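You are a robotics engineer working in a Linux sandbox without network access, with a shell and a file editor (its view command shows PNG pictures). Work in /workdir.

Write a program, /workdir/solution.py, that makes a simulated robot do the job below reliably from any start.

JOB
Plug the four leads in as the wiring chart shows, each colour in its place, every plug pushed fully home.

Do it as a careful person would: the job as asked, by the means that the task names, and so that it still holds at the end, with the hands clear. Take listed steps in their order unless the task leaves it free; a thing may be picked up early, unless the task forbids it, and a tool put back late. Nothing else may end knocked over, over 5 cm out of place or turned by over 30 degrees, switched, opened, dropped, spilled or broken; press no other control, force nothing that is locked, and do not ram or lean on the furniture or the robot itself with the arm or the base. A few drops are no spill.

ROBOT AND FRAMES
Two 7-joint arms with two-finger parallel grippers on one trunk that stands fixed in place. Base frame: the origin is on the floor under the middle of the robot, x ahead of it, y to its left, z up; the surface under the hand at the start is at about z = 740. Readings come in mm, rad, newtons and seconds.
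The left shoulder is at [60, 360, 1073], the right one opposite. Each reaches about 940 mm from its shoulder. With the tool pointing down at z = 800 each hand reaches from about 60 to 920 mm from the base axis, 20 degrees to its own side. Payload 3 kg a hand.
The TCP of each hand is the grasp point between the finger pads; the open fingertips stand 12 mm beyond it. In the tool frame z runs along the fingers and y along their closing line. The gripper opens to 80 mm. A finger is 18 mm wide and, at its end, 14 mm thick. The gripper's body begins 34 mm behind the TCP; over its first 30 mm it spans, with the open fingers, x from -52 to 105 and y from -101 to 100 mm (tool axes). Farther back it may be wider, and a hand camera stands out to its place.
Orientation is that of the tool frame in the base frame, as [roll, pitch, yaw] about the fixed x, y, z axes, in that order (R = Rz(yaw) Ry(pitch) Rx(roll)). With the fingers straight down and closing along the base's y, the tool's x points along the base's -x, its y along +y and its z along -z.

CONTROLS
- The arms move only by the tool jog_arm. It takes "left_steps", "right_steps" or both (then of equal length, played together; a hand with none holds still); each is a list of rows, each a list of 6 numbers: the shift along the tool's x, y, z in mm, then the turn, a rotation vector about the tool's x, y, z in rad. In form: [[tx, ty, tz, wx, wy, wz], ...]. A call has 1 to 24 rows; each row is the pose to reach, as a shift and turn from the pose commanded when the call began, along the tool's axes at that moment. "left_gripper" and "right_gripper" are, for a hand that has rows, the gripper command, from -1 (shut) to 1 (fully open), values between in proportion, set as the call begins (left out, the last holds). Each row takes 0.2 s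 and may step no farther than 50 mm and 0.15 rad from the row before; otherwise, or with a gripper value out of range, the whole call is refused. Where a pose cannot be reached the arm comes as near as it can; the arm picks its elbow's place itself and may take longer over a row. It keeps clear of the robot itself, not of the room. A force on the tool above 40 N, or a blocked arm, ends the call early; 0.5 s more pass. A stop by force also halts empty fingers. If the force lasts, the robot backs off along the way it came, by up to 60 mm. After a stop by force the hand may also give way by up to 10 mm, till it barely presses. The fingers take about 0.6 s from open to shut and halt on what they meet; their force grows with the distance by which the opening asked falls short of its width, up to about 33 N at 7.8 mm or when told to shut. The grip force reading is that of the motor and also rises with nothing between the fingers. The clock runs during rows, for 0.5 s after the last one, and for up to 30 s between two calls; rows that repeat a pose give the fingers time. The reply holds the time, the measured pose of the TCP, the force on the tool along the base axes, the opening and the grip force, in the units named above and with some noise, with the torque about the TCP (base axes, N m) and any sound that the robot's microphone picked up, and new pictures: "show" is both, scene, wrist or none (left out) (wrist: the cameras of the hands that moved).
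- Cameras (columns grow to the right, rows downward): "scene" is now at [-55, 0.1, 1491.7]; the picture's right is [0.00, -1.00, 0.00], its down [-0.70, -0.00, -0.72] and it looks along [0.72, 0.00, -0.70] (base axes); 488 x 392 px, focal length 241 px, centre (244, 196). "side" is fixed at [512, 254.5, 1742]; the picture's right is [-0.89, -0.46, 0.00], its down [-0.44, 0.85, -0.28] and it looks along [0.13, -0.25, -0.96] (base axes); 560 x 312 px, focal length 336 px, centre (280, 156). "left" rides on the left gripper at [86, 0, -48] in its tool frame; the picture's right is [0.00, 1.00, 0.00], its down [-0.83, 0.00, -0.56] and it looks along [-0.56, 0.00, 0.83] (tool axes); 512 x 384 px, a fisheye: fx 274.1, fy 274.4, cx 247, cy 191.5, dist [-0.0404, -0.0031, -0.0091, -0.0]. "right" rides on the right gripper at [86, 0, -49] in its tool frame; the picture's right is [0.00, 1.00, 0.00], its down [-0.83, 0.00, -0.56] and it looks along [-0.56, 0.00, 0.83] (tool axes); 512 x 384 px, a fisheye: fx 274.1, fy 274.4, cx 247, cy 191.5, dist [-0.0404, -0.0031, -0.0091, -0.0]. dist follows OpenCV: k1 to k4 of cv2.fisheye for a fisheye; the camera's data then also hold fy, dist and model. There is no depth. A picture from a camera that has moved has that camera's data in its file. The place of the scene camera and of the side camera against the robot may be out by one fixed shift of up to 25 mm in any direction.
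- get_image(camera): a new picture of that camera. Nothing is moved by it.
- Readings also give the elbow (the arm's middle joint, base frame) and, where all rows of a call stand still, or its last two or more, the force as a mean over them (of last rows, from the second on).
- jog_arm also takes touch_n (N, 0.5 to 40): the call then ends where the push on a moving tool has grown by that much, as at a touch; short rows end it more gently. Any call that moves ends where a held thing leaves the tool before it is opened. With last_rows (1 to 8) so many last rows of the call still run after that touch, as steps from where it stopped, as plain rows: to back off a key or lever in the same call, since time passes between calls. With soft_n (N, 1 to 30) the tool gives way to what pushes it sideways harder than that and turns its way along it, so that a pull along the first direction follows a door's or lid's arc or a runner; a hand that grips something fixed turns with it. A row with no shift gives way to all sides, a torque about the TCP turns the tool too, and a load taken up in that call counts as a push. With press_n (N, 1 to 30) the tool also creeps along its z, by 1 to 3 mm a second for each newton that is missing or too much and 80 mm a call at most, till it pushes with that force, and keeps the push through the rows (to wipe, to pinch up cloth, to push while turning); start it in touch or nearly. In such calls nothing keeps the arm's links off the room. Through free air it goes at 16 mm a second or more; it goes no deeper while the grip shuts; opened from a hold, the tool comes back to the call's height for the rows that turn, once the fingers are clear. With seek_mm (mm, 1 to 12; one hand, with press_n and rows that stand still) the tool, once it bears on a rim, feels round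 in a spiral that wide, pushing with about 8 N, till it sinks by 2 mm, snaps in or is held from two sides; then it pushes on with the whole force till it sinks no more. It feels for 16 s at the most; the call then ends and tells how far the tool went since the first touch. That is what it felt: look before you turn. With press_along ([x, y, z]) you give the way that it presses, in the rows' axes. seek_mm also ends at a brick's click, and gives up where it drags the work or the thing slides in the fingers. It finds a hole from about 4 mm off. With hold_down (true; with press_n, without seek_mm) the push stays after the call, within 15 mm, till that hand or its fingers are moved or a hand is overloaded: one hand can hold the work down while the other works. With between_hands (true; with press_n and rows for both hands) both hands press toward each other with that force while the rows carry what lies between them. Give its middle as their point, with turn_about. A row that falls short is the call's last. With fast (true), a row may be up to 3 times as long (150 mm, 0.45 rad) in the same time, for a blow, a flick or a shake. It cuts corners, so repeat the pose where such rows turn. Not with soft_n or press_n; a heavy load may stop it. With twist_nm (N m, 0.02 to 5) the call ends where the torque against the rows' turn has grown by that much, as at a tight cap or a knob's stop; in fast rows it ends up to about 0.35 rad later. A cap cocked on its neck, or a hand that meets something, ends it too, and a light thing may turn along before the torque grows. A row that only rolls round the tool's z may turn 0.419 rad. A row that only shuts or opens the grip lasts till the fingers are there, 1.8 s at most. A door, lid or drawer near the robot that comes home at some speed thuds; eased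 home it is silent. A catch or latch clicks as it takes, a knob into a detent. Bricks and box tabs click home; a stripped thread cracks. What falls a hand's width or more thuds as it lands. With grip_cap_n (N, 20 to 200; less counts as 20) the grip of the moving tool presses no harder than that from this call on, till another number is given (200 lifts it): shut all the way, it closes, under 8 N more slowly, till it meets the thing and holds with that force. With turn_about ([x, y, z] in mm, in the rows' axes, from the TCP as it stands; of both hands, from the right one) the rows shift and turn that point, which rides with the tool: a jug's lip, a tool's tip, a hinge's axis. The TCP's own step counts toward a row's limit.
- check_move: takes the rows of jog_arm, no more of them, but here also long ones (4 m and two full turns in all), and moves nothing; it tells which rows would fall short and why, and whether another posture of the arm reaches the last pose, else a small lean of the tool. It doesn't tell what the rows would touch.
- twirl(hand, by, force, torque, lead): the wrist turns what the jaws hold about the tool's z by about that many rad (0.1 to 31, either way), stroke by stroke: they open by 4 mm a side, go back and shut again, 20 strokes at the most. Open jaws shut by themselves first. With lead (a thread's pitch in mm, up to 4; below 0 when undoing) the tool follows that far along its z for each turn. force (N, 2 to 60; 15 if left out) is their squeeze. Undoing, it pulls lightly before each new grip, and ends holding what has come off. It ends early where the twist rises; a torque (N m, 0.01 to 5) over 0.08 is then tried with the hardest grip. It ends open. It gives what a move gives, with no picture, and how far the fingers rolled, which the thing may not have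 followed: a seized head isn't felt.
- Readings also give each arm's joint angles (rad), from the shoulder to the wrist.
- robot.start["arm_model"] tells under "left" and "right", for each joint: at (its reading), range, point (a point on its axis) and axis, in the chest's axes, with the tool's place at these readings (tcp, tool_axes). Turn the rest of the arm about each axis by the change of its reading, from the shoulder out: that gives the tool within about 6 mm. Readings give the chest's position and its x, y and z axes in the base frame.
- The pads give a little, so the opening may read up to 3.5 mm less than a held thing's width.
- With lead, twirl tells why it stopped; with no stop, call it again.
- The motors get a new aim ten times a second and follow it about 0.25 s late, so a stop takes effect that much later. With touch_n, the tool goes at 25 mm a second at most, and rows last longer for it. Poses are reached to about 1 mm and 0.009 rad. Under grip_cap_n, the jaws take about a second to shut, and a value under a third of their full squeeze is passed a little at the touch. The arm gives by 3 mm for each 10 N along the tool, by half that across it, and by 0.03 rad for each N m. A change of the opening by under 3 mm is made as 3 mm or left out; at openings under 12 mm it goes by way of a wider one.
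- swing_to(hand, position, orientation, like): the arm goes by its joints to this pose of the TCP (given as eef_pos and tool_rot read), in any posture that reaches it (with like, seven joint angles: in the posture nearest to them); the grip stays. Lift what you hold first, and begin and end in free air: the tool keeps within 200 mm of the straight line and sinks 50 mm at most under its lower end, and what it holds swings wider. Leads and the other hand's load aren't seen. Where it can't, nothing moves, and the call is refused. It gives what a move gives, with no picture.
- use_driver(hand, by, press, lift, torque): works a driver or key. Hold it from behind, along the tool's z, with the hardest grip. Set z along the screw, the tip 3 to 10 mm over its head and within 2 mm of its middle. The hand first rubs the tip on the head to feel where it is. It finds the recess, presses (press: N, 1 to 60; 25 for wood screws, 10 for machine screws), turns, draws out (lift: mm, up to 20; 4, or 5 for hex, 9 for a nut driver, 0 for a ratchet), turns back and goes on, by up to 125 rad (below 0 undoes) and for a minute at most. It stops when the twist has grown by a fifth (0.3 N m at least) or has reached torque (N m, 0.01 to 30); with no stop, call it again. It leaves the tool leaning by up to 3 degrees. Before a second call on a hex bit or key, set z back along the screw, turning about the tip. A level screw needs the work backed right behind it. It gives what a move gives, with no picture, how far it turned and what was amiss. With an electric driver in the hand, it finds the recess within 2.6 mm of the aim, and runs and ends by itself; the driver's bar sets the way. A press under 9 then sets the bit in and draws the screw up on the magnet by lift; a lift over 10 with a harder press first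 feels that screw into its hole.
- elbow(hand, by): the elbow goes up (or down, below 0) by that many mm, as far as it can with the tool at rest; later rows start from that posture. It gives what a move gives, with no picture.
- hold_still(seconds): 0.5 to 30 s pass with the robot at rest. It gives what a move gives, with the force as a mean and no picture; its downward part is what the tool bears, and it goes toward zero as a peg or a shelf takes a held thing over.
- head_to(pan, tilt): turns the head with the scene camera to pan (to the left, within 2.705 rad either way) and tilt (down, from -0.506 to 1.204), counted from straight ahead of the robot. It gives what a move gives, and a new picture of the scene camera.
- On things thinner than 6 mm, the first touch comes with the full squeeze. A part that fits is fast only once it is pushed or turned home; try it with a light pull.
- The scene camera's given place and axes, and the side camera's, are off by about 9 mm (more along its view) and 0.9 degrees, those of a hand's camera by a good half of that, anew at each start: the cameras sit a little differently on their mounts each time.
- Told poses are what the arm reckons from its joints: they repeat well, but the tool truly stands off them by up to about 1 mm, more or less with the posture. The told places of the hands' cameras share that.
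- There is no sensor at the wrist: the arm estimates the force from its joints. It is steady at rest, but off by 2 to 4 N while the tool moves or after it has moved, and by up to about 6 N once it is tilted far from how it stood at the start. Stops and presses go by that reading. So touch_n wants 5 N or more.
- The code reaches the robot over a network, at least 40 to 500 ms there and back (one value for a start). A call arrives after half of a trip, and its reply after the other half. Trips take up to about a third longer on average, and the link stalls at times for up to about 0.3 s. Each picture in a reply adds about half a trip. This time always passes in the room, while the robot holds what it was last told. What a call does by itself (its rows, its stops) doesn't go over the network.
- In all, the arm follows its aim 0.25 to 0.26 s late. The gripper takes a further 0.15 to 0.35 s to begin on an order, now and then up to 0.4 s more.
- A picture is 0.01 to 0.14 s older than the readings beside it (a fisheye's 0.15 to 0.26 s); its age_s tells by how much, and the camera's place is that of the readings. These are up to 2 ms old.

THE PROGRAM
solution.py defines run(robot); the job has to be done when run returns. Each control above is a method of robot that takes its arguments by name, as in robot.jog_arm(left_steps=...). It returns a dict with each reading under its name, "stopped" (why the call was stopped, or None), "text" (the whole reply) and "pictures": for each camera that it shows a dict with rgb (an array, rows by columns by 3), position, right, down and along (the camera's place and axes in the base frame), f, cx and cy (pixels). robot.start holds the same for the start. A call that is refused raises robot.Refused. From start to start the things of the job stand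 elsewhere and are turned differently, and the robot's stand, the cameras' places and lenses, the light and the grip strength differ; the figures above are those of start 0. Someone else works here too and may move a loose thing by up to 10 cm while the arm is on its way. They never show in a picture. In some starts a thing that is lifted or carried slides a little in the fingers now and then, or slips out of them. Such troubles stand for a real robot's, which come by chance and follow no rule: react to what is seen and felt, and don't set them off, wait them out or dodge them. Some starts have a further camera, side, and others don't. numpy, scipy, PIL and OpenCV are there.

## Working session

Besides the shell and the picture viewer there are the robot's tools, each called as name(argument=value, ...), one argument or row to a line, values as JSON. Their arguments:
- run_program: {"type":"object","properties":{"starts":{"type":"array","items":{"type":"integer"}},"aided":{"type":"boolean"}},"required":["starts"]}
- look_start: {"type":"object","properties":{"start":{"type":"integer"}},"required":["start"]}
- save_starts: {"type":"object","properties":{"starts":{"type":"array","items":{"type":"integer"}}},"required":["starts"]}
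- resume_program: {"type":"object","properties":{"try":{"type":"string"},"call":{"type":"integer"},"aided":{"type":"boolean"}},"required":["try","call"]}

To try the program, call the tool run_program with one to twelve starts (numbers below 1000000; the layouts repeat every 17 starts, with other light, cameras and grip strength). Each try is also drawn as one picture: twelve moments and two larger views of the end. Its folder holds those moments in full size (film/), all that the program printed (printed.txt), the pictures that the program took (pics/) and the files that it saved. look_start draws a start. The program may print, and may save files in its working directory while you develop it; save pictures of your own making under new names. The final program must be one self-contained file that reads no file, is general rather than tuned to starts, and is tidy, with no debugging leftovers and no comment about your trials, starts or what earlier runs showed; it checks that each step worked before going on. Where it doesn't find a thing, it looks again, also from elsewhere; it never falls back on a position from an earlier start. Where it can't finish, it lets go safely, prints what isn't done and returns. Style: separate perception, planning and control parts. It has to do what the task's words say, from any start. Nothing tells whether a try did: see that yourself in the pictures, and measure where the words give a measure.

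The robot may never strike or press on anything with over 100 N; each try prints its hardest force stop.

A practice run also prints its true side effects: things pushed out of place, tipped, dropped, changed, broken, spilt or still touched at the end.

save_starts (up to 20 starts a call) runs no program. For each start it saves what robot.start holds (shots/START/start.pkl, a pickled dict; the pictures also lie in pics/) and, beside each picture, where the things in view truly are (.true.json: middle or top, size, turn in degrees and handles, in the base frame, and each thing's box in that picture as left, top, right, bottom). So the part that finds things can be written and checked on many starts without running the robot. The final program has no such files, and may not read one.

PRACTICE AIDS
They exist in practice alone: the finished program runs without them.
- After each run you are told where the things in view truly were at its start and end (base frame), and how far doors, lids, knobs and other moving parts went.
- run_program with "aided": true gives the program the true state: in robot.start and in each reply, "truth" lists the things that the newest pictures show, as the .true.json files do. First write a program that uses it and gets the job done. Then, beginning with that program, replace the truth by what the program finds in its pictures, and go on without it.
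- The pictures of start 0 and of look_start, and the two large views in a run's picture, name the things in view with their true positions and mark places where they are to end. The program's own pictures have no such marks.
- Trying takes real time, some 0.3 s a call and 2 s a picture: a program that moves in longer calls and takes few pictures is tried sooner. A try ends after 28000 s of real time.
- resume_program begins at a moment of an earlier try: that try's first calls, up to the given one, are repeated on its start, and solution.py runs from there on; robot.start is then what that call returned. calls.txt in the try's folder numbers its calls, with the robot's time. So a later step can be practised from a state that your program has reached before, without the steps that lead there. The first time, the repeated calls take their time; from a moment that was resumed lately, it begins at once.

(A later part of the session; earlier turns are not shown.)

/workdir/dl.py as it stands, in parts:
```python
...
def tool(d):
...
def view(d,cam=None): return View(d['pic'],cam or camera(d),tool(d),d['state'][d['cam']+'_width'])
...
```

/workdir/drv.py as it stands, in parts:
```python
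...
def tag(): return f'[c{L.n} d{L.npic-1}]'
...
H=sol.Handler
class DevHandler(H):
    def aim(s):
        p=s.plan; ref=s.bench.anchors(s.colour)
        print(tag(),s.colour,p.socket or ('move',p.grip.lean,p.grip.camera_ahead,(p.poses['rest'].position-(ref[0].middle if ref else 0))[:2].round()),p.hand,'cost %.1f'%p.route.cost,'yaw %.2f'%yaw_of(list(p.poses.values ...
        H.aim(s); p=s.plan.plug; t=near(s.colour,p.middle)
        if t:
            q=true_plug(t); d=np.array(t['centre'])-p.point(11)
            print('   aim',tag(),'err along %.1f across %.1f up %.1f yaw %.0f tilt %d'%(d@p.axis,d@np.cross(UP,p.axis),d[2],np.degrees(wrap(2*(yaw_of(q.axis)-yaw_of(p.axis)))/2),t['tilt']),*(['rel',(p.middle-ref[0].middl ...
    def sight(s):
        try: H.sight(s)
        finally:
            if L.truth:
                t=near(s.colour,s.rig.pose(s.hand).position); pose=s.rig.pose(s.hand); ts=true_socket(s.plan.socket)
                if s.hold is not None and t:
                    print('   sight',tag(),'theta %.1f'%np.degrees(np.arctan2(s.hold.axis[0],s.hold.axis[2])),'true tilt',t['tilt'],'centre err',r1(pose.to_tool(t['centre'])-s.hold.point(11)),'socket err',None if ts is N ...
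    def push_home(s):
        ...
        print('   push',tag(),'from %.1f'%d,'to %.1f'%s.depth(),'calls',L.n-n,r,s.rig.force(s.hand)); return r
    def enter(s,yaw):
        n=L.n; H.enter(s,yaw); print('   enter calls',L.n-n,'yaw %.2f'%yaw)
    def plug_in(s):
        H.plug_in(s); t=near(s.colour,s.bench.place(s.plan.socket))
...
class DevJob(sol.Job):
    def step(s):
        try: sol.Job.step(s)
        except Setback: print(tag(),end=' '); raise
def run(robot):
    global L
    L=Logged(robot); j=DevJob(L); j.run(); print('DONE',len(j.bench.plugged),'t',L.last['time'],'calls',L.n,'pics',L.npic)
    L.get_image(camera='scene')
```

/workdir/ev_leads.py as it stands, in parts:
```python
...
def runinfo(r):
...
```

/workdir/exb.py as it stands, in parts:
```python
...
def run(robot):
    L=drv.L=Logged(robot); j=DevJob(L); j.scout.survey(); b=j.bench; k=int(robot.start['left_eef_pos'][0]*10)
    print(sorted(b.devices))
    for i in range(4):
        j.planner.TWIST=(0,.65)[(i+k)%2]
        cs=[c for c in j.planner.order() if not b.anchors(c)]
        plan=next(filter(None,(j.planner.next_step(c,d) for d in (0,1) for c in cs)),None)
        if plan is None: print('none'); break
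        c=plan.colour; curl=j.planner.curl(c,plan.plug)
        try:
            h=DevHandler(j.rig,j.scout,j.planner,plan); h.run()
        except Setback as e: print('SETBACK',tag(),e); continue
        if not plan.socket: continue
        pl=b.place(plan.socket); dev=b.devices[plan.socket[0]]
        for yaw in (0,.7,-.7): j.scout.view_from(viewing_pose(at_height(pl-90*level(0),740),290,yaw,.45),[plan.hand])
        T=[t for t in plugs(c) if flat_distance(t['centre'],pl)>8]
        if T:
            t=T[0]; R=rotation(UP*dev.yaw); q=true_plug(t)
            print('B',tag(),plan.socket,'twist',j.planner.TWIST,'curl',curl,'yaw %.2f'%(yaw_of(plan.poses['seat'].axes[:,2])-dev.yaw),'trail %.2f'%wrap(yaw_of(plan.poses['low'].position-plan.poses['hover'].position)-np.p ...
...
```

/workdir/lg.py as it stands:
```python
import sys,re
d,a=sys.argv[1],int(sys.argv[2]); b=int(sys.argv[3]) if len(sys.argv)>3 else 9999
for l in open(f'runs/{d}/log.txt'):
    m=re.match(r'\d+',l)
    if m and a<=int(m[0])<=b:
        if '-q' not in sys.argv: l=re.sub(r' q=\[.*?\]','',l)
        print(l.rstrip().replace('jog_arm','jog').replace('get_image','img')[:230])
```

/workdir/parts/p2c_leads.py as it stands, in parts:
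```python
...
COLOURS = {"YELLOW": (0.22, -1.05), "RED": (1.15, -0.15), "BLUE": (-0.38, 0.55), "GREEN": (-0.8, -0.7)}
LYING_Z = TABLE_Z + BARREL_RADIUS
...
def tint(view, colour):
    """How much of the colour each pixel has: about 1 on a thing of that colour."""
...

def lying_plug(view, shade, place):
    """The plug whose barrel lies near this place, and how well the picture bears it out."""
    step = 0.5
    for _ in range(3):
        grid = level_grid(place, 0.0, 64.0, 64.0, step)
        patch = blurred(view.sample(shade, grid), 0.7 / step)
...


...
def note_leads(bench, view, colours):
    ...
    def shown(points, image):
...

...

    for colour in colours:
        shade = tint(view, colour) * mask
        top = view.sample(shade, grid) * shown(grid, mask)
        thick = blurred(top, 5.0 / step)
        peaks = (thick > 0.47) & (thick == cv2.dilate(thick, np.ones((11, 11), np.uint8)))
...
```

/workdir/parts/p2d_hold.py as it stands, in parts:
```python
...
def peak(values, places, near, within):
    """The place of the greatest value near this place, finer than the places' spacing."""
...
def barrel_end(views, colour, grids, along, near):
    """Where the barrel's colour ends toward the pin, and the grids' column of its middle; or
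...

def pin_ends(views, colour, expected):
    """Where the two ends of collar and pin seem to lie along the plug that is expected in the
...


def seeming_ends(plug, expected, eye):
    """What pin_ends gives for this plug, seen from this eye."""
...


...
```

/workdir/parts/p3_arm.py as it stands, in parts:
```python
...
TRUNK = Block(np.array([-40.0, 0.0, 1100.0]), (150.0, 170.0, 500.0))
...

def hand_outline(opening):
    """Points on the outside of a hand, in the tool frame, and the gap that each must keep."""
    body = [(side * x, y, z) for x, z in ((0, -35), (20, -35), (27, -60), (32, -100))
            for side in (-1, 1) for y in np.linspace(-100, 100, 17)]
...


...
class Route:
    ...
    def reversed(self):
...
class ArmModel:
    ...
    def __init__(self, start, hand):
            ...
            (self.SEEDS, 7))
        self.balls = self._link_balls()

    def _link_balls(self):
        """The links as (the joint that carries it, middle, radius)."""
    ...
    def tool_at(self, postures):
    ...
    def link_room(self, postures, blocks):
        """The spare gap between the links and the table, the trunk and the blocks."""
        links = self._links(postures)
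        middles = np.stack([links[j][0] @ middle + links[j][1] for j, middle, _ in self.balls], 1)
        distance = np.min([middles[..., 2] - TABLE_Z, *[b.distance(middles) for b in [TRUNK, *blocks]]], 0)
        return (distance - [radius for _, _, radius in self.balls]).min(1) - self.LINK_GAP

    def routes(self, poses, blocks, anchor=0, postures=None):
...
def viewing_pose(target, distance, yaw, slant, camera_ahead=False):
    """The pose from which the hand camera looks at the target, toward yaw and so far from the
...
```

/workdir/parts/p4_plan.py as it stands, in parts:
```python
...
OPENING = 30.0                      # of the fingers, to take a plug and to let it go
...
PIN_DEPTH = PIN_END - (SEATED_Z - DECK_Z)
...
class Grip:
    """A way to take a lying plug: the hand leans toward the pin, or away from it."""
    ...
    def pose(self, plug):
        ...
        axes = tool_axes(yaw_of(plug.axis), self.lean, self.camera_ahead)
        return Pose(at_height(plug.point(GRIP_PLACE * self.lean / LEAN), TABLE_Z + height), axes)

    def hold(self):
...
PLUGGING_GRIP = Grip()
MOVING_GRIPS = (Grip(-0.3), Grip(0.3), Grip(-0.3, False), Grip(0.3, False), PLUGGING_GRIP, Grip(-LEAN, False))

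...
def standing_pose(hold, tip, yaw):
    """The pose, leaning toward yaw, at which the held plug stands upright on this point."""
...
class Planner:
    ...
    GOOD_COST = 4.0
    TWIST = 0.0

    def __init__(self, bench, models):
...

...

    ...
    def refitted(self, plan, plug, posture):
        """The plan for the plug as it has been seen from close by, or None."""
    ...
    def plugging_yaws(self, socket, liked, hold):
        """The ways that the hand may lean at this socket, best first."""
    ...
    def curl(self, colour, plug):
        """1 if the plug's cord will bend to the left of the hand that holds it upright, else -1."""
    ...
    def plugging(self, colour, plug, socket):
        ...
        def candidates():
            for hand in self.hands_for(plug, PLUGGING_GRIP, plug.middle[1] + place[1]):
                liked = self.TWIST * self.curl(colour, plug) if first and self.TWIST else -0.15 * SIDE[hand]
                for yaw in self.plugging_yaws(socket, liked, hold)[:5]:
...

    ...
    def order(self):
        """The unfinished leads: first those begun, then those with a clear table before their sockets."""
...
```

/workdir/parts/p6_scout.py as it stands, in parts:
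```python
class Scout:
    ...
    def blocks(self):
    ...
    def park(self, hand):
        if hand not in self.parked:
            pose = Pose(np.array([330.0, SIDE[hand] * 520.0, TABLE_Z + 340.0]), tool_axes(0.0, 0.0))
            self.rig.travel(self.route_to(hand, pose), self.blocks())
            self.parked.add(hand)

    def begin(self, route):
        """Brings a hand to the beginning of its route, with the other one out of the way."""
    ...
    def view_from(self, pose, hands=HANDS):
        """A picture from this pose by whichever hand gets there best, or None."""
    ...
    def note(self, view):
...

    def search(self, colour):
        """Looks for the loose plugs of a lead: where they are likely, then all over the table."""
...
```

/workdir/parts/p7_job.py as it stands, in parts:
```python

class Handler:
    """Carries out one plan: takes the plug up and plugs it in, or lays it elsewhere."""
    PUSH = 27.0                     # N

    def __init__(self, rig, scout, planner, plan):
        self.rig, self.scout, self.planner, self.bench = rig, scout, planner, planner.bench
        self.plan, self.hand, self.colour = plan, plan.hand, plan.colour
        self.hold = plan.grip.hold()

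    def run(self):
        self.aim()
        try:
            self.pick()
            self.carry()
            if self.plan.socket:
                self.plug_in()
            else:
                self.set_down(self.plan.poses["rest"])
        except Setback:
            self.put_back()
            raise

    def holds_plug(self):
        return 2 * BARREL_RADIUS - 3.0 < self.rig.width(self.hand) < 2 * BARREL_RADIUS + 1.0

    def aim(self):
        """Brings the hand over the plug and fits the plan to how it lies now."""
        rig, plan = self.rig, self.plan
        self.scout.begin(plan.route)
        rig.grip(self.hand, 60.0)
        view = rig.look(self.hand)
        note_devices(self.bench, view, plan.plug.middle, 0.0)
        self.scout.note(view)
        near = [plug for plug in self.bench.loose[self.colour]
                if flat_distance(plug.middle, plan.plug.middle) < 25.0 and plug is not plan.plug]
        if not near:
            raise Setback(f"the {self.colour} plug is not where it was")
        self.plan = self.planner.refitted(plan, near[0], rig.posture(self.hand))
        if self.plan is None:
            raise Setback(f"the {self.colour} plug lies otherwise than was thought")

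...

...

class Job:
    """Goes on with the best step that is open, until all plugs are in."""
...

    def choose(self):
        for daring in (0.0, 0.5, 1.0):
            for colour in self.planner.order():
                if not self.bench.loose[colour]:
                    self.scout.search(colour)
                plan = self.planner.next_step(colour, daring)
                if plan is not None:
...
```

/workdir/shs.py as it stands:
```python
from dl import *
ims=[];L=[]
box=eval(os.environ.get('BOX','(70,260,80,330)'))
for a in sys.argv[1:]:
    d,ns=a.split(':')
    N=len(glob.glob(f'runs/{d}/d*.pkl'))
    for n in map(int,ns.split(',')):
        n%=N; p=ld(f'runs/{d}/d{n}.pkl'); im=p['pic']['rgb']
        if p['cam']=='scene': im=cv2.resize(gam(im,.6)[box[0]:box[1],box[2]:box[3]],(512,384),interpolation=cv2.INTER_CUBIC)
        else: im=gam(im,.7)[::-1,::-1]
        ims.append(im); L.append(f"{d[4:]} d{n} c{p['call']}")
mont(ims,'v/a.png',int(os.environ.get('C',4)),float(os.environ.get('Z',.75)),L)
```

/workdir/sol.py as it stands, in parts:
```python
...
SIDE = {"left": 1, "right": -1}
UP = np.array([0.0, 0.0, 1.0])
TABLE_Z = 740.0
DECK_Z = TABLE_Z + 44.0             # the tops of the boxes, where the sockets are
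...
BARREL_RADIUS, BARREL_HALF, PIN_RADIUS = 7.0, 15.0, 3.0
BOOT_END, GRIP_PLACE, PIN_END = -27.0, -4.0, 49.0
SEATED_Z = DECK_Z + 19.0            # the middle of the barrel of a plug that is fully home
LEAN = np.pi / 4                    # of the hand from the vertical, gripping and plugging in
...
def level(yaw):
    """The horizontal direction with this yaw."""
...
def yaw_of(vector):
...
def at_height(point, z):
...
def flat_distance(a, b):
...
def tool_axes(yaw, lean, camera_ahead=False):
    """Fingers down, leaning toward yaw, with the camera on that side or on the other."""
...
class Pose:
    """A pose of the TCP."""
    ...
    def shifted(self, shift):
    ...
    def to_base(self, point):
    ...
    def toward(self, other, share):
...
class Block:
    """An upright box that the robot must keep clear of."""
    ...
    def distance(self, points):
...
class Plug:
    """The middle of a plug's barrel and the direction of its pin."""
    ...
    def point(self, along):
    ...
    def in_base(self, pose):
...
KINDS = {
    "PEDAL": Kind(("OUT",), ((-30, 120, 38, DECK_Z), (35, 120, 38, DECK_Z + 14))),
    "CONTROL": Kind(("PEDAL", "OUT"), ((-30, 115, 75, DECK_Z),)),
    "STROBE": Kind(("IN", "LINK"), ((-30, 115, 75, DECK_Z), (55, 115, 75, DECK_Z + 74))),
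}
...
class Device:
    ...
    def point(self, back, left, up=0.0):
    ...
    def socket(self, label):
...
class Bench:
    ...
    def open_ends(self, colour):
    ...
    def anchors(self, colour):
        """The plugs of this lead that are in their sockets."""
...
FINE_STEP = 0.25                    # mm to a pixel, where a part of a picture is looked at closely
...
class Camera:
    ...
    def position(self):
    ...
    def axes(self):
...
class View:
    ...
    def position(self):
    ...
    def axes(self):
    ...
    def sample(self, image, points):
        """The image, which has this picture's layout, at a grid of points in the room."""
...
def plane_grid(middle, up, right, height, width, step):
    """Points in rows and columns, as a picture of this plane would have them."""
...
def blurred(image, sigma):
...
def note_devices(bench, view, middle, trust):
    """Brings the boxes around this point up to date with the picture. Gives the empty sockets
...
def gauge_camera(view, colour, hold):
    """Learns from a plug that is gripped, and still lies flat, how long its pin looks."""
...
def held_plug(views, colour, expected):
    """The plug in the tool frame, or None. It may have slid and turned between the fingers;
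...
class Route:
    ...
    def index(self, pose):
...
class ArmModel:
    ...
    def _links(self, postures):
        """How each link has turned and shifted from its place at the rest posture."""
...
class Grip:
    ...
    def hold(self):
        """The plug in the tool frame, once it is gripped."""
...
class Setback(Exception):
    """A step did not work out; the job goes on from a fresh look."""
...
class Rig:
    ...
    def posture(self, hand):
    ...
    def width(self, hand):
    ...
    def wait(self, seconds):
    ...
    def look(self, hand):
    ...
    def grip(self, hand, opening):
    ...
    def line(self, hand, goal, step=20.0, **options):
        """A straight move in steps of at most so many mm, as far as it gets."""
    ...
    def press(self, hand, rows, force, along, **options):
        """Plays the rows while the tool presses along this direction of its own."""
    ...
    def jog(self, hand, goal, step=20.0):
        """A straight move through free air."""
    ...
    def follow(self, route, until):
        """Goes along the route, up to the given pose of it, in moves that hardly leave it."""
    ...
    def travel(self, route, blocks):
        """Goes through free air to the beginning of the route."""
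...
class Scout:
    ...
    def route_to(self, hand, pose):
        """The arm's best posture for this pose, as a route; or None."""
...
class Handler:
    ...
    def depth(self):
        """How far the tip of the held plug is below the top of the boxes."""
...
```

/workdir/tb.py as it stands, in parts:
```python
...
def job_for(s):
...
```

```bash
cd /workdir
python3 - <<'EOF'
p='/workdir/parts/p2d_hold.py'; s=open(p).read()
old=s[s.index('def pin_ends('):s.index('def seeming_ends')]
new='''def edge_directions(view, grid):
    """The picture's edges as complex numbers, whose angle is twice that of the edge's normal."""
    logs = blurred(np.log(view.sample(view.rgb.astype(np.float32), grid) + 12.0), 0.3 / FINE_STEP)
    down, right = np.gradient(logs, FINE_STEP, axis=(0, 1))
    return ((right + 1j * down) ** 2).sum(2) / ((right ** 2 + down ** 2).sum(2) + 0.002) ** 0.8


@cache
def tip_pattern():
    """The edge directions of a pin's round end, and against them those of a pin that goes on."""
    radius = 2.8
    down, right = np.mgrid[-32:33, -20:21] * FINE_STEP
    outward = right + 1j * np.maximum(down + radius, 0.0)
    outline = np.exp(-((np.abs(outward) - radius) / 0.5) ** 2 + 2j * np.angle(outward))
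    sides = np.exp(-((np.abs(right) - radius) / 0.5) ** 2)
    pattern = np.where(down < -radius, 0.3, 1.0) * outline - 0.3 * sides * (down > 0)
    return pattern / np.abs(pattern).sum()


def pin_ends(views, colour, expected):
    """Where the two ends of collar and pin seem to lie along the plug that is expected in the
    tool frame, from pictures with different things behind it; or None."""
    grid = plane_grid(expected.point(30.0), -expected.axis, np.array([0.0, 1.0, 0.0]), 84.0, 32.0, FINE_STEP)
    along, grids = (grid[:, 0] - expected.middle) @ expected.axis, [view.tool.to_base(grid) for view in views]
    found = barrel_end(views, colour, grids, along, BARREL_HALF)
    if found is None:
        return None
    rim, column = found
    edges = np.mean([edge_directions(view, grid) for view, grid in zip(views, grids)], 0)
    scores = cv2.filter2D(edges.real, -1, tip_pattern().real) + cv2.filter2D(edges.imag, -1, tip_pattern().imag)
    scores = scores[:, max(column - 5, 0):column + 6].max(1)
    tip = peak(scores, along, rim + 34.5, 7.0)
    return np.array([rim, tip]) if np.interp(tip, along, scores) > 0.12 else None


'''
s=s.replace(old,new)
s+='''

def standing_height(view, colour, place):
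    """How far the plug of this colour in the socket at this place stands above home, or None."""
    sight = place - view.position
    grid = plane_grid(place + 25.0 * UP, UP, level(yaw_of(sight) - np.pi / 2), 80.0, 24.0, FINE_STEP)
    along = SEATED_Z - grid[:, 0, 2]
    seeming = BARREL_HALF - BARREL_RADIUS * sight[2] / np.linalg.norm(sight[:2])
    found = barrel_end([view], colour, [grid], along, seeming - 7.0)
    return None if found is None else seeming - found[0]
'''
open(p,'w').write(s)

p='/workdir/parts/p2c_leads.py'; s=open(p).read()
s=s.replace('''def lying_plug(view, shade, place):
    """The plug whose barrel lies near this place, and how well the picture bears it out."""
    step = 0.5
''','''def lying_plug(view, shade, place):
    """The plug whose barrel lies near this place, and how sure it is which end is its pin."""
    step = 0.5
''')
s=s.replace('''        shade = tint(view, colour) * mask
        top = view.sample(shade, grid) * shown(grid, mask)
''','''        shade = tint(view, colour)
        top = view.sample(shade * mask, grid) * shown(grid, mask)
''')
s+='''

def placed_in_height(plug, first, second, colour):
    """The plug, found in the first view as if it lay flat, where the second shows it to be; or None.
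    Its cord may hold it off the table."""
    again, _ = lying_plug(second, tint(second, colour), plug.middle)
    if again is None:
        return None
    slopes = [(seen.middle - view.position) / (LYING_Z - view.position[2]) for seen, view in ((plug, first), (again, second))]
    parting = slopes[0] - slopes[1]
    rise = max((again.middle - plug.middle) @ parting / (parting @ parting + 0.02), 0.0)
    middle = again.middle + rise * slopes[1]
    return Plug(middle, plug.axis) if flat_distance(middle, plug.middle + rise * slopes[0]) < 6.0 else None
'''
open(p,'w').write(s)
EOF
python3 build.py && python3 ev_hold.py 016_start5 017_start0 017_start7 | cut -c1-80
cat > t_stand.py <<'EOF'
from ev_leads import *
for r in sys.argv[1:]:
    ds,cams,b=runinfo(r)
    for n,d in enumerate(ds):
        if d['cam'] not in cams: continue
        v=view(d,cams[d['cam']])
        if not(25<v.opening<35 and abs(v.axes[2,2])<.5): continue
        tgt=v.tool.to_base([0,0,75])
        socks=[dv.socket(l) for dv in b.devices.values() for l in KINDS[dv.kind].labels]; pl=min(socks,key=lambda p:flat_distance(p,tgt))
        t=min([t for t in d['truth'] if t['name'].endswith(' plug')],key=lambda t:flat_distance(t['centre'],pl))
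        print(r,n,t['name'],t['centre'][2],t['tilt'],{c[0]:round(float(h),1) for c in COLOURS if (h:=standing_height(v,c,pl)) is not None})
EOF
python3 t_stand.py 016_start0 016_start5 017_start0 017_start5 017_start6 017_start7
```

```text
016_start5 [14, 15, 16] GREEN true 48.0 fit 47.6 slide 1.0 single [np.float64(47
016_start5 [25, 26, 27] BLUE true 45.0 fit 45.3 slide 0.5 single [np.float64(45.
016_start5 [39, 40, 41] YELLOW true 46.0 fit 46.5 slide 1.5 single [np.float64(4
016_start5 [54, 55, 56] RED true 45.0 fit 45.7 slide 0.7 single [np.float64(45.4
016_start5 [80, 81, 82] GREEN true 109.5 fit 27.8 slide -5.4 single [np.float64(
017_start0 [12, 13, 14] YELLOW true 49.0 fit 49.4 slide 0.8 single [np.float64(4
017_start0 [21, 22, 23] RED true 46.0 fit 45.9 slide 1.0 single [np.float64(43.7
017_start0 [30, 31, 32] GREEN true 44.0 fit 46.6 slide 1.3 single [np.float64(45
017_start0 [39, 40, 41] BLUE true 50.0 fit 49.2 slide 0.8 single [np.float64(49.
017_start7 [12, 13, 14] GREEN true 44.0 fit 45.5 slide 0.5 single [np.float64(44
017_start7 [21, 22, 23] BLUE true 45.0 fit 45.5 slide 0.4 single [np.float64(43.
017_start7 [30, 31, 32] YELLOW true 46.0 fit 45.1 slide 0.7 single [np.float64(4
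-6.45 22.707432703852717 81.7
016_start0 17 yellow plug 792.0 1 {'Y': 2.1}
016_start0 32 red plug 792.0 1 {'R': -1.7}
016_start0 57 green plug 792.0 1 {'G': 0.2}
016_start0 71 green plug 792.0 1 {'G': -2.2}
016_start0 90 blue plug 793.0 1 {'B': 4.6}
016_start5 17 green plug 792.0 1 {'G': 0.4}
016_start5 28 blue plug 792.0 1 {'B': -0.0}
016_start5 42 yellow plug 792.0 1 {'Y': -0.3}
016_start5 57 red plug 792.0 1 {'R': -0.7}
016_start5 83 green plug 792.0 84 {'G': 6.1}
017_start0 15 yellow plug 824.0 28 {'Y': 18.0}
017_start0 24 red plug 792.0 0 {'R': -1.1}
017_start0 33 green plug 792.0 1 {'G': -2.1}
017_start0 42 blue plug 792.0 1 {'B': 2.5}
017_start5 15 green plug 792.0 1 {'G': -0.3}
017_start5 24 blue plug 792.0 1 {'Y': 18.0, 'B': -1.6}
017_start5 33 yellow plug 792.0 0 {'Y': 0.1}
017_start5 42 red plug 792.0 0 {'R': 0.1}
017_start6 15 yellow plug 792.0 0 {'Y': 0.8}
017_start6 24 red plug 792.0 1 {'R': 1.8}
017_start6 33 green plug 792.0 0 {'G': 1.7}
017_start6 42 blue plug 792.0 1 {'B': 0.9}
017_start7 15 green plug 792.0 0 {'G': 1.2}
017_start7 24 blue plug 797.0 74 {'B': 10.0}
017_start7 33 yellow plug 792.0 0 {'Y': 1.7}
```

```bash
cd /workdir && python3 lg.py 016_start0 331 338; python3 shs.py 016_start0:90 017_start0:42 016_start5:75,76,77,78,79,80 && echo ok
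```

```text
331 img left d89
332 jog l t=463.8 p=[786.2, -55.0, 857.2] F=[0.9, 2.3, -1.3] w=13.2
333 jog l t=464.6 p=[785.6, -55.1, 843.2] F=[-1.1, 1.8, -0.5] w=13.2
334 jog l t=466.9 p=[785.3, -56.0, 828.2] F=[0.1, -1.9, 6.2] w=13.2  {'touch_n': 12.0}
335 jog l t=470.0 p=[785.0, -56.0, 811.4] F=[1.7, -1.8, -3.9] w=13.2  {'touch_n': 28.0} ['heard: snap', "stopped in row 12 (left hand): the force on the tool changed by as much as was asked; the commanded pose now lies on the row'
336 jog l t=471.2 p=[786.1, -54.0, 813.1] F=[-1.5, 2.3, -0.2] w=30.4  {'left_gripper': -0.25}
337 jog l t=473.3 p=[733.8, -45.8, 859.9] F=[1.0, 1.3, -1.5] w=30.4
338 img left d90
ok
```

View /workdir/v/a.png

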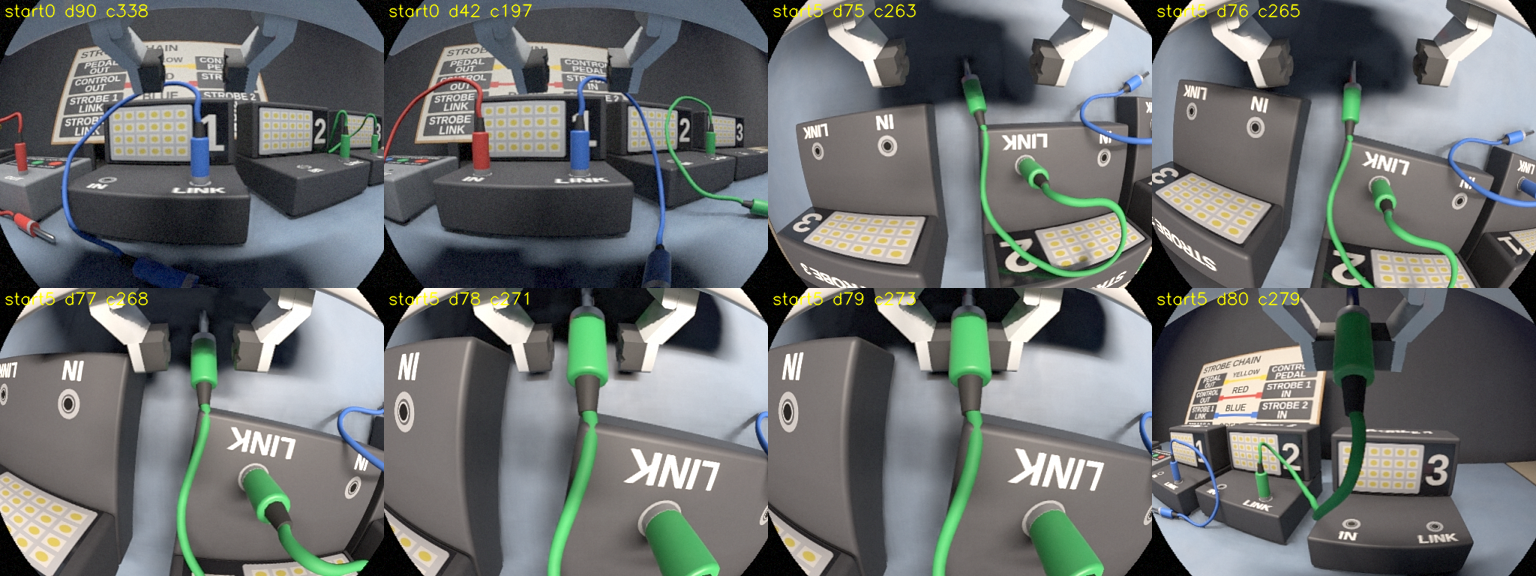

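```bash
cd /workdir && python3 - <<'EOF'
from tb import *
j=job_for(0)
for h in HANDS:
  m=j.rig.models[h]
  for p,yaw in (((330,520,1080),0),((240,620,1130),0),((250,640,1120),1.0),((300,660,1120),1.2)):
    pose=Pose(np.array([p[0],SIDE[h]*p[1],p[2]],float),tool_axes(SIDE[h]*yaw,0)); r=j.scout.route_to(h,pose)
    L=m._links(r.postures); print(h,p,yaw,'cost %.2f'%r.cost,r.postures[0],[(L[k][0]@c+L[k][1])[0].round().tolist() for k,c,_ in (m.balls[0],m.balls[3],m.balls[5])])
EOF
```

```text
left (330, 520, 1080) 0 cost 3.70 [-2.26  1.6   2.24  2.61 -0.99  1.92  0.45] [[-90.0, 647.0, 1114.0], [131.0, 527.0, 1253.0], [251.0, 558.0, 1287.0]]
left (240, 620, 1130) 0 cost 22.58 [-0.53 -0.83 -0.34  2.6  -0.26  1.35 -0.71] [[-111.0, 291.0, 1343.0], [151.0, 438.0, 1359.0], [173.0, 563.0, 1337.0]]
left (250, 640, 1120) 1.0 cost 8.12 [-2.49  1.65  2.3   2.45 -1.01  2.08  1.08] [[-157.0, 602.0, 1104.0], [69.0, 574.0, 1279.0], [163.0, 647.0, 1327.0]]
left (300, 660, 1120) 1.2 cost 4.55 [-2.36  1.58  2.23  2.35 -1.08  2.03  1.3 ] [[-120.0, 628.0, 1121.0], [115.0, 598.0, 1283.0], [212.0, 669.0, 1327.0]]
right (330, 520, 1080) 0 cost 3.69 [-2.26  1.6   2.24  2.61 -0.99  1.92  0.45] [[-91.0, -647.0, 1114.0], [131.0, -527.0, 1253.0], [251.0, -558.0, 1287.0]]
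right (240, 620, 1130) 0 cost 22.58 [-0.53 -0.83 -0.34  2.6  -0.26  1.35 -0.71] [[-111.0, -291.0, 1343.0], [151.0, -438.0, 1359.0], [173.0, -563.0, 1337.0]]
right (250, 640, 1120) 1.0 cost 8.10 [-2.49  1.65  2.3   2.45 -1.01  2.08  1.08] [[-157.0, -602.0, 1104.0], [69.0, -574.0, 1279.0], [163.0, -647.0, 1327.0]]
right (300, 660, 1120) 1.2 cost 4.53 [-2.36  1.58  2.23  2.35 -1.08  2.03  1.3 ] [[-120.0, -628.0, 1121.0], [115.0, -598.0, 1283.0], [212.0, -669.0, 1327.0]]
```

View /workdir/runs/017_start7/film.png

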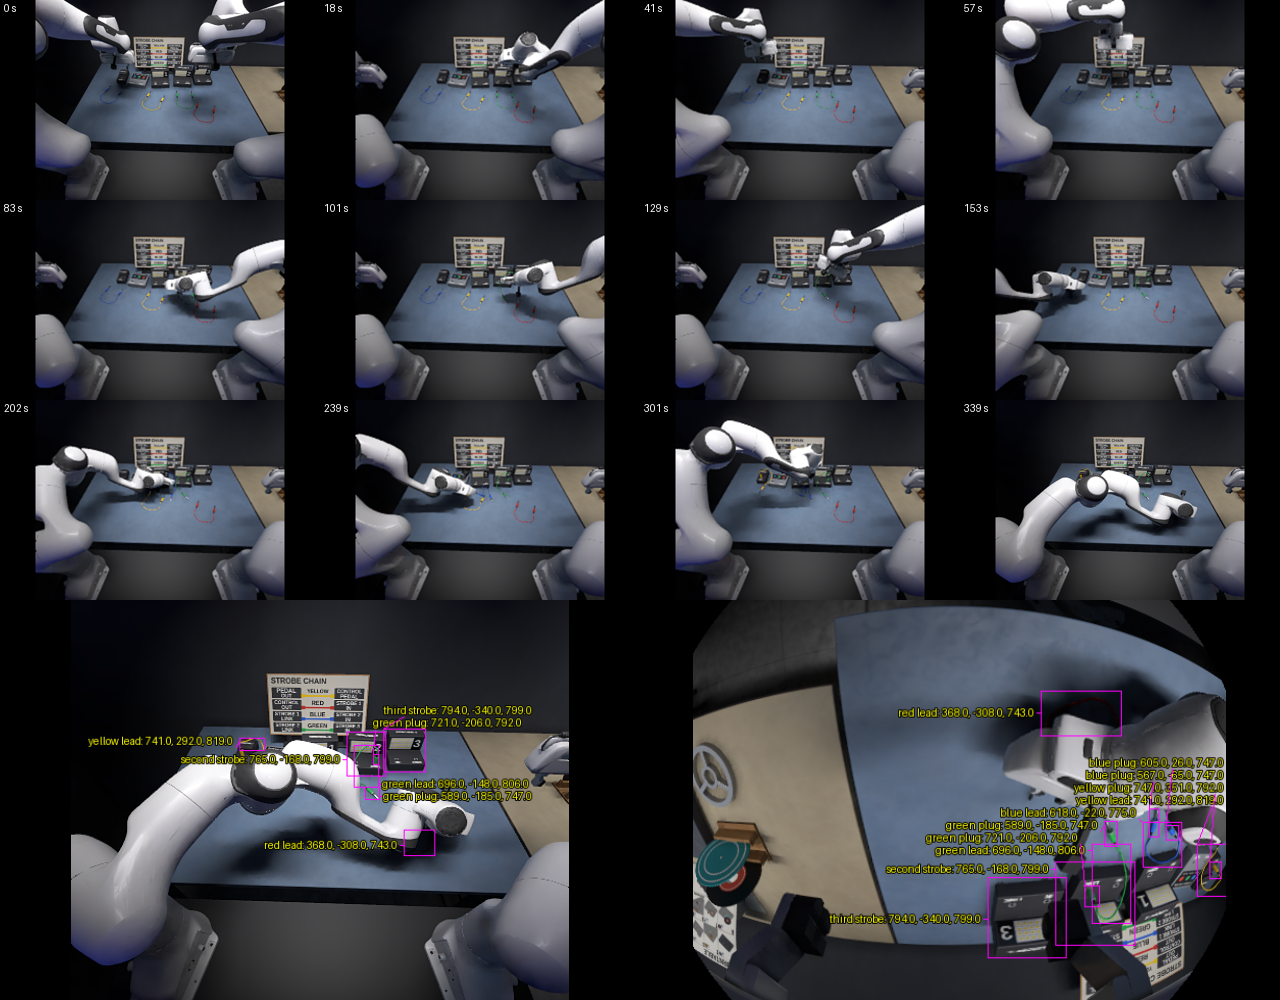

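```bash
cd /workdir && python3 - <<'EOF'
p='/workdir/parts/p3_arm.py'; s=open(p).read()
s=s.replace('''

def hand_outline(opening):''','''

def parked_pose(hand):
    return Pose(np.array([340.0, SIDE[hand] * 640.0, TABLE_Z + 390.0]), tool_axes(-1.3 * SIDE[hand], 0.0))


def hand_outline(opening):''')
s=s.replace('''        self.balls = self._link_balls()
''','''        self.balls = self._link_balls()
        self.other_arm = Block(np.array([220.0, -SIDE[hand] * 660.0, TABLE_Z + 550.0]), (240.0, 130.0, 170.0))
''')
s=s.replace('''        """The spare gap between the links and the table, the trunk and the blocks."""''','''        """The spare gap between the links and the table, the trunk, the parked arm and the blocks."""''')
s=s.replace('''        distance = np.min([middles[..., 2] - TABLE_Z, *[b.distance(middles) for b in [TRUNK, *blocks]]], 0)
        return (distance - [radius for _, _, radius in self.balls]).min(1) - self.LINK_GAP
''','''        distance = np.min([middles[..., 2] - TABLE_Z, *[b.distance(middles) for b in [TRUNK, self.other_arm, *blocks]]], 0)
        hand_gap = self.other_arm.distance(self.tool_at(postures)[0]) - 120.0
        return np.minimum((distance - [radius for _, _, radius in self.balls]).min(1), hand_gap) - self.LINK_GAP
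''')
open(p,'w').write(s)
p='/workdir/parts/p6_scout.py'; s=open(p).read()
s=s.replace('''            pose = Pose(np.array([330.0, SIDE[hand] * 520.0, TABLE_Z + 340.0]), tool_axes(0.0, 0.0))
            self.rig.travel(self.route_to(hand, pose), self.blocks())
''','''            self.rig.travel(self.route_to(hand, parked_pose(hand)), self.blocks())
''')
old=s[s.index('    def search(self'):]
new='''    def search(self, colour, thorough=False):
        """Looks for the loose plugs of a lead where they are likely or, if thorough, everywhere."""
        bench = self.bench
        targets = [anchor.point(0.0) - 110.0 * level(0.0) for anchor in bench.anchors(colour)]
        targets += [np.median(bench.cords[colour], 0)] if len(bench.cords.get(colour, ())) else []
        looks = list(itertools.product(targets, (0.0, 0.7, -0.7)))
        if thorough:
            origins = np.array([device.origin for device in bench.devices.values()])
            looks += [(np.array([np.median(origins[:, 0]) - 200.0, y, 0.0]), 0.0)
                      for y in np.linspace(origins[:, 1].max(), origins[:, 1].min(), 4)]
        for target, yaw in looks:
            view = self.view_from(viewing_pose(at_height(target, TABLE_Z), 300.0, yaw, 0.35))
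            if view is not None:
                self.note(view)
                if len(bench.loose[colour]) >= len(bench.open_ends(colour)):
                    return
'''
s=s.replace(old,new); open(p,'w').write(s)

p='/workdir/parts/p4_plan.py'; s=open(p).read()
s=s.replace("    TWIST = 0.0\n","")
s=s.replace("liked = self.TWIST * self.curl(colour, plug) if first and self.TWIST else -0.15 * SIDE[hand]","liked = 0.6 * self.curl(colour, plug) if first else -0.15 * SIDE[hand]")
s=s.replace('''        return Pose(at_height(plug.point(GRIP_PLACE * self.lean / LEAN), TABLE_Z + height), axes)
''','''        height = max(TABLE_Z + height, plug.middle[2])
        return Pose(at_height(plug.point(GRIP_PLACE * self.lean / LEAN), height), axes)
''')
s=s.replace("MOVING_GRIPS = (Grip(-0.3), Grip(0.3), Grip(-0.3, False), Grip(0.3, False), PLUGGING_GRIP, Grip(-LEAN, False))",
"MOVING_GRIPS = (Grip(-0.3, False), Grip(0.3), Grip(-0.3), Grip(0.3, False), Grip(-LEAN, False), PLUGGING_GRIP)")
open(p,'w').write(s)

p='/workdir/parts/p7_job.py'; s=open(p).read()
old=s[s.index('class Handler:'):s.index('class Job:')]
new='''class Handler:
    """Carries out one plan: takes the plug up and plugs it in, or lays it elsewhere."""
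    PUSH = 25.0                     # N

    def __init__(self, rig, scout, planner, plan):
        self.rig, self.scout, self.planner, self.bench = rig, scout, planner, planner.bench
        self.plan, self.hand, self.colour = plan, plan.hand, plan.colour
        self.hold = plan.grip.hold()

    def run(self):
        self.aim()
        try:
            self.pick()
            self.carry()
            if self.plan.socket:
                self.plug_in()
            else:
                self.set_down(self.plan.poses["rest"])
        except Setback:
            self.put_back()
            raise

    def holds_plug(self):
        return 2 * BARREL_RADIUS - 3.0 < self.rig.width(self.hand) < 2 * BARREL_RADIUS + 1.0

    def refit(self, plug):
        self.plan = self.planner.refitted(self.plan, plug, self.rig.posture(self.hand))
        if self.plan is None:
            raise Setback(f"the {self.colour} plug lies otherwise than was thought")

    def aim(self):
        """Brings the open hand over the plug and fits the plan to how it lies now."""
        rig, hand, known = self.rig, self.hand, self.plan.plug
        self.scout.begin(self.plan.route)
        rig.grip(hand, 60.0)
        view = rig.look(hand)
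        note_devices(self.bench, view, known.middle, 0.0)
        self.scout.note(view)
        near = [plug for plug in self.bench.loose[self.colour]
                if flat_distance(plug.middle, known.middle) < 25.0 and plug is not known]
        if not near or near[0].axis @ known.axis < 0.8:
            raise Setback(f"the {self.colour} plug is not where it was")
        self.refit(near[0])
        rig.grip(hand, OPENING)
        rig.jog(hand, self.plan.poses["above"])
        plug = placed_in_height(near[0], view, rig.look(hand), self.colour)
        if plug is None:
            self.bench.loose[self.colour] = []
            raise Setback(f"the {self.colour} plug has been moved")
        self.plan = replace(self.plan, poses=self.plan.poses | {"grip": self.plan.grip.pose(plug)})

    def pick(self):
        rig, hand = self.rig, self.hand
        self.touch_down(self.plan.poses["grip"])
        rig.grip(hand, 0.0)
        self.bench.loose[self.colour] = []
        if not self.holds_plug():
            raise Setback(f"the fingers missed the {self.colour} plug")
        if self.plan.socket and not self.bench.anchors(self.colour):
            gauge_camera(rig.look(hand), self.colour, self.hold)
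        rig.jog(hand, self.plan.poses["lifted"])

    def touch_down(self, pose):
        """Lowers the hand to this pose, or until the fingers touch the table."""
        self.rig.jog(self.hand, pose.shifted(20.0 * UP))
        self.rig.line(self.hand, pose.shifted(-5.0 * UP), step=2.5, touch_n=6.0)

    def carry(self):
        for name, pose in self.plan.poses.items():
            if name in ("raised", "carried", "landed", "sight", "over"):
                self.rig.follow(self.plan.route, pose)
                if name == "carried":
                    self.rig.wait(1.5)          # for the hanging end to swing less
                if not self.holds_plug():
                    raise Setback(f"the {self.colour} plug has slipped from the fingers")
        self.bench.cords[self.colour] = np.zeros((0, 3))

    def set_down(self, pose):
        self.touch_down(pose)
        self.rig.grip(self.hand, OPENING)
        self.rig.jog(self.hand, pose.shifted(50.0 * UP))
        self.bench.cords[self.colour] = pose.position[None]

    def put_back(self):
        """After a setback: lays a plug that is still held where it came from, and withdraws."""
        if self.holds_plug():
            self.rig.follow(self.plan.route.reversed(), self.plan.poses["above"])
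            self.set_down(self.plan.poses["grip"])
        else:
            self.let_go()

    def let_go(self):
        self.rig.grip(self.hand, OPENING)
        here = self.rig.pose(self.hand)
        self.rig.jog(self.hand, here.shifted(-70.0 * here.axes[:, 2]))

    def sight(self):
        """Finds where the socket is and how the plug sits in the fingers."""
        rig, poses, name = self.rig, self.plan.poses, self.plan.socket[0]
        place, views, seen = self.bench.place(self.plan.socket), [], False
        for share in (0.0, 0.4, 0.8):
            rig.jog(self.hand, poses["sight"].toward(poses["low"], share))
            views.append(rig.look(self.hand))
            seen = seen or any(socket[0] == name for socket in note_devices(self.bench, views[-1], place, 0.3))
        if not seen or flat_distance(place, self.bench.place(self.plan.socket)) > 20.0:
            raise Setback(f"{name} is not where it was")
        hold = held_plug(views, self.colour, PLUGGING_GRIP.hold())
        if hold is None:
            raise Setback(f"the {self.colour} plug does not sit well in the fingers")
        self.hold = hold

    def depth(self):
        """How far the tip of the held plug is below the top of the boxes."""
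        return DECK_Z - self.hold.in_base(self.rig.pose(self.hand)).point(PIN_END)[2]

    def enter(self, miss):
        """Brings the tip of the pin into the socket, aiming so far beyond it. Tells if it is in."""
        rig, hand, socket = self.rig, self.hand, self.plan.socket
        yaws = self.planner.plugging_yaws(socket, yaw_of(self.plan.poses["seat"].axes[:, 2]), self.hold)
        if not yaws:
            raise Setback(f"the hand has no room at {' '.join(socket)}")
        over = standing_pose(self.hold, self.bench.place(socket) + miss * level(yaws[0]), yaws[0])
        rig.jog(hand, over.shifted(8.0 * UP))
        rig.line(hand, over.shifted(-12.0 * UP), step=2.0, touch_n=10.0)
        if self.depth() < 6.0 and not rig.press(hand, np.zeros((1, 6)), 12.0, self.hold.axis, seek_mm=7.0)["stopped"]:
            return False
        return self.depth() > 6.0

    def rock(self, angle, count):
        """Pushes the plug in its socket while tilting it to and fro."""
        rows = np.outer(angle * np.sin(np.linspace(0.0, 2 * np.pi, count + 1)[1:]), np.eye(6)[4])
        pivot = self.hold.point(PIN_END - self.depth() / 2)
        return self.rig.press(self.hand, rows, self.PUSH, self.hold.axis, turn_about=pivot.tolist())

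    def push_home(self):
        """Pushes, and frees the plug if it binds. Tells whether it was heard to snap in."""
        rig, hand = self.rig, self.hand
        seat = rig.pose(hand).shifted((self.depth() - PIN_DEPTH - 9.0) * UP)
        heard = rig.line(hand, seat, step=2.0, touch_n=self.PUSH + 3.0)["text"]
        for angle in (0.0, 0.08, 0.0, 0.12):
            if "snap" in heard or self.depth() > PIN_DEPTH + 3.0:
                break
            if angle:
                heard = self.rock(angle, 24)["text"]
            else:
                heard = rig.press(hand, np.zeros((1, 6)), self.PUSH, self.hold.axis, seek_mm=3.0)["text"]
        if "snap" in heard:
            self.rock(0.02, 10)
        return "snap" in heard

    def lift_out(self):
        """Draws the plug out of its socket. Tells whether it came without a pull."""
        free = self.rig.pose(self.hand).shifted((self.depth() + 12.0) * UP)
        self.rig.line(self.hand, self.rig.pose(self.hand))
        return not self.rig.line(self.hand, free, step=3.0, touch_n=6.0)["stopped"]

    def plug_in(self):
        for miss in (0.0, -4.0, 4.0):
            self.sight()
            if self.enter(miss) and self.push_home() or not self.lift_out():
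                break
        else:
            raise Setback(f"the {self.colour} plug does not go into {' '.join(self.plan.socket)}")
        self.let_go()
        if standing_height(self.rig.look(self.hand), self.colour, self.bench.place(self.plan.socket)) is None:
            raise Setback(f"the {self.colour} plug is not in {' '.join(self.plan.socket)}")
        self.bench.plugged.add(self.plan.socket)


'''
s=s.replace(old,new)
s=s.replace('''    def choose(self):
        for daring in (0.0, 0.5, 1.0):
            for colour in self.planner.order():
                if not self.bench.loose[colour]:
                    self.scout.search(colour)
''','''    def choose(self):
        for daring in (0.0, 0.5, 1.0):
            for colour in self.planner.order():
                if not self.bench.loose[colour] and not daring:
                    self.scout.search(colour)
''')
s=s.replace('''                self.scout.search(colour)
            raise''','''                self.scout.search(colour, thorough=True)
            raise''')
open(p,'w').write(s)

s=open('/workdir/drv.py').read()
s=s.replace("H.aim(s); p=s.plan.plug;","H.aim(s); p=s.plan.plug; g=s.plan.poses['grip'].position; p=Plug(at_height(g-GRIP_PLACE*s.plan.grip.lean/LEAN*p.axis,p.middle[2] if g[2]<755 else g[2]),p.axis);")
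s=s.replace("""    def enter(s,yaw):
        n=L.n; H.enter(s,yaw); print('   enter calls',L.n-n,'yaw %.2f'%yaw)
""","""    def enter(s,miss):
        n=L.n; r=H.enter(s,miss)
        if L.n-n>2 or not r: print('   enter calls',L.n-n,r,'depth %.1f'%s.depth())
        return r
""")
s=s.replace(",'seen',getattr(s,'seen',None))",")")
s=s.replace("""        except Setback: print(tag(),end=' '); raise
""","""        except Setback as e:
            s.fails=getattr(s,'fails',0)+(3 if 'no plug' in str(e) else 1)
            if s.fails>7: raise Stop(str(e))
            print(tag(),end=' '); raise
class Stop(Exception): pass
""")
s=s.replace("j=DevJob(L); j.run();","j=DevJob(L)\n    try: j.run()\n    except Stop as e: print('STOP',e)\n   ")
open('/workdir/drv.py','w').write(s)
EOF
bash use_drv.sh && tail -8 drv.py && timeout 500 python3 t_plan.py 0 2 9
```

```text
class Stop(Exception): pass
def run(robot):
    global L
    L=Logged(robot); j=DevJob(L)
    try: j.run()
    except Stop as e: print('STOP',e)
    print('DONE',len(j.bench.plugged),'t',L.last['time'],'calls',L.n,'pics',L.npic)
    L.get_image(camera='scene')
0
   GREEN ('STROBE 2', 'LINK') right cost 2.0 yaw 0.60 [ 813. -259.] t 2.2
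   GREEN Grip(lean=-0.3, camera_ahead=False) right cost 0.2 yaw -0.62 [ 583. -203.] t 0.6
   GREEN ('STROBE 3', 'IN') right cost 0.4 yaw 0.15 [ 817. -355.] t 0.1
   BLUE ('STROBE 1', 'LINK') left cost 3.4 yaw 0.15 [784. -58.] t 1.4
   BLUE Grip(lean=-0.3, camera_ahead=False) right cost 0.1 yaw -0.28 [552. -85.] t 0.6
   BLUE ('STROBE 2', 'IN') right cost 0.4 yaw 0.15 [ 806. -176.] t 0.1
   YELLOW ('PEDAL', 'OUT') left cost 3.3 yaw 0.45 [862. 321.] t 0.3
   YELLOW Grip(lean=-0.3, camera_ahead=False) left cost 0.2 yaw 1.16 [647. 241.] t 0.5
   YELLOW ('CONTROL', 'PEDAL') left cost 0.4 yaw -0.15 [820. 214.] t 0.1
   RED ('CONTROL', 'OUT') right cost 3.0 yaw 0.30 [809. 131.] t 2.5
   RED Grip(lean=-0.3, camera_ahead=False) left cost 0.2 yaw 1.02 [586.  80.] t 0.6
   RED ('STROBE 1', 'IN') left cost 0.3 yaw -0.15 [799.  23.] t 0.2
2
   GREEN ('STROBE 2', 'LINK') right cost 3.2 yaw -0.15 [ 752. -254.] t 1.4
   NONE GREEN [50] t 1.9
   BLUE ('STROBE 1', 'LINK') left cost 3.3 yaw 0.15 [757. -65.] t 1.4
   NONE BLUE [-4] t 0.0
   YELLOW ('CONTROL', 'PEDAL') right cost 1.1 yaw 0.60 [738. 202.] t 4.1
   YELLOW Grip(lean=-0.3, camera_ahead=False) left cost 0.1 yaw -0.03 [514. 214.] t 0.6
   YELLOW ('PEDAL', 'OUT') left cost 0.7 yaw -0.30 [788. 306.] t 0.1
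   RED ('CONTROL', 'OUT') right cost 4.0 yaw 0.15 [739. 125.] t 1.2
   RED Grip(lean=-0.3, camera_ahead=False) left cost 0.2 yaw 0.75 [519.  43.] t 0.7
   RED ('STROBE 1', 'IN') left cost 0.4 yaw -0.00 [772.  14.] t 0.2
9
   GREEN ('STROBE 2', 'LINK') right cost 2.2 yaw -0.00 [731. -95.] t 1.8
   GREEN Grip(lean=-0.3, camera_ahead=False) right cost 0.1 yaw -0.49 [510. -74.] t 0.6
   GREEN ('STROBE 3', 'IN') right cost 1.3 yaw 0.15 [ 724. -196.] t 0.1
   BLUE ('STROBE 1', 'LINK') left cost 3.4 yaw -0.60 [695.  89.] t 2.3
   BLUE Grip(lean=-0.3, camera_ahead=False) left cost 0.1 yaw 0.04 [455.  74.] t 0.7
   BLUE ('STROBE 2', 'IN') left cost 0.9 yaw 0.15 [728. -17.] t 0.2
   YELLOW ('PEDAL', 'OUT') left cost 3.5 yaw -0.60 [747. 469.] t 2.3
   YELLOW Grip(lean=-0.3, camera_ahead=False) left cost 0.1 yaw -0.17 [509. 506.] t 0.7
   YELLOW ('CONTROL', 'PEDAL') left cost 1.0 yaw -0.30 [703. 358.] t 0.3
   RED ('STROBE 1', 'IN') left cost 2.2 yaw -0.00 [696. 164.] t 3.2
   RED Grip(lean=-0.3, camera_ahead=False) left cost 0.2 yaw -0.74 [475. 247.] t 2.0
   RED ('CONTROL', 'OUT') left cost 0.8 yaw -0.00 [709. 276.] t 0.2
```

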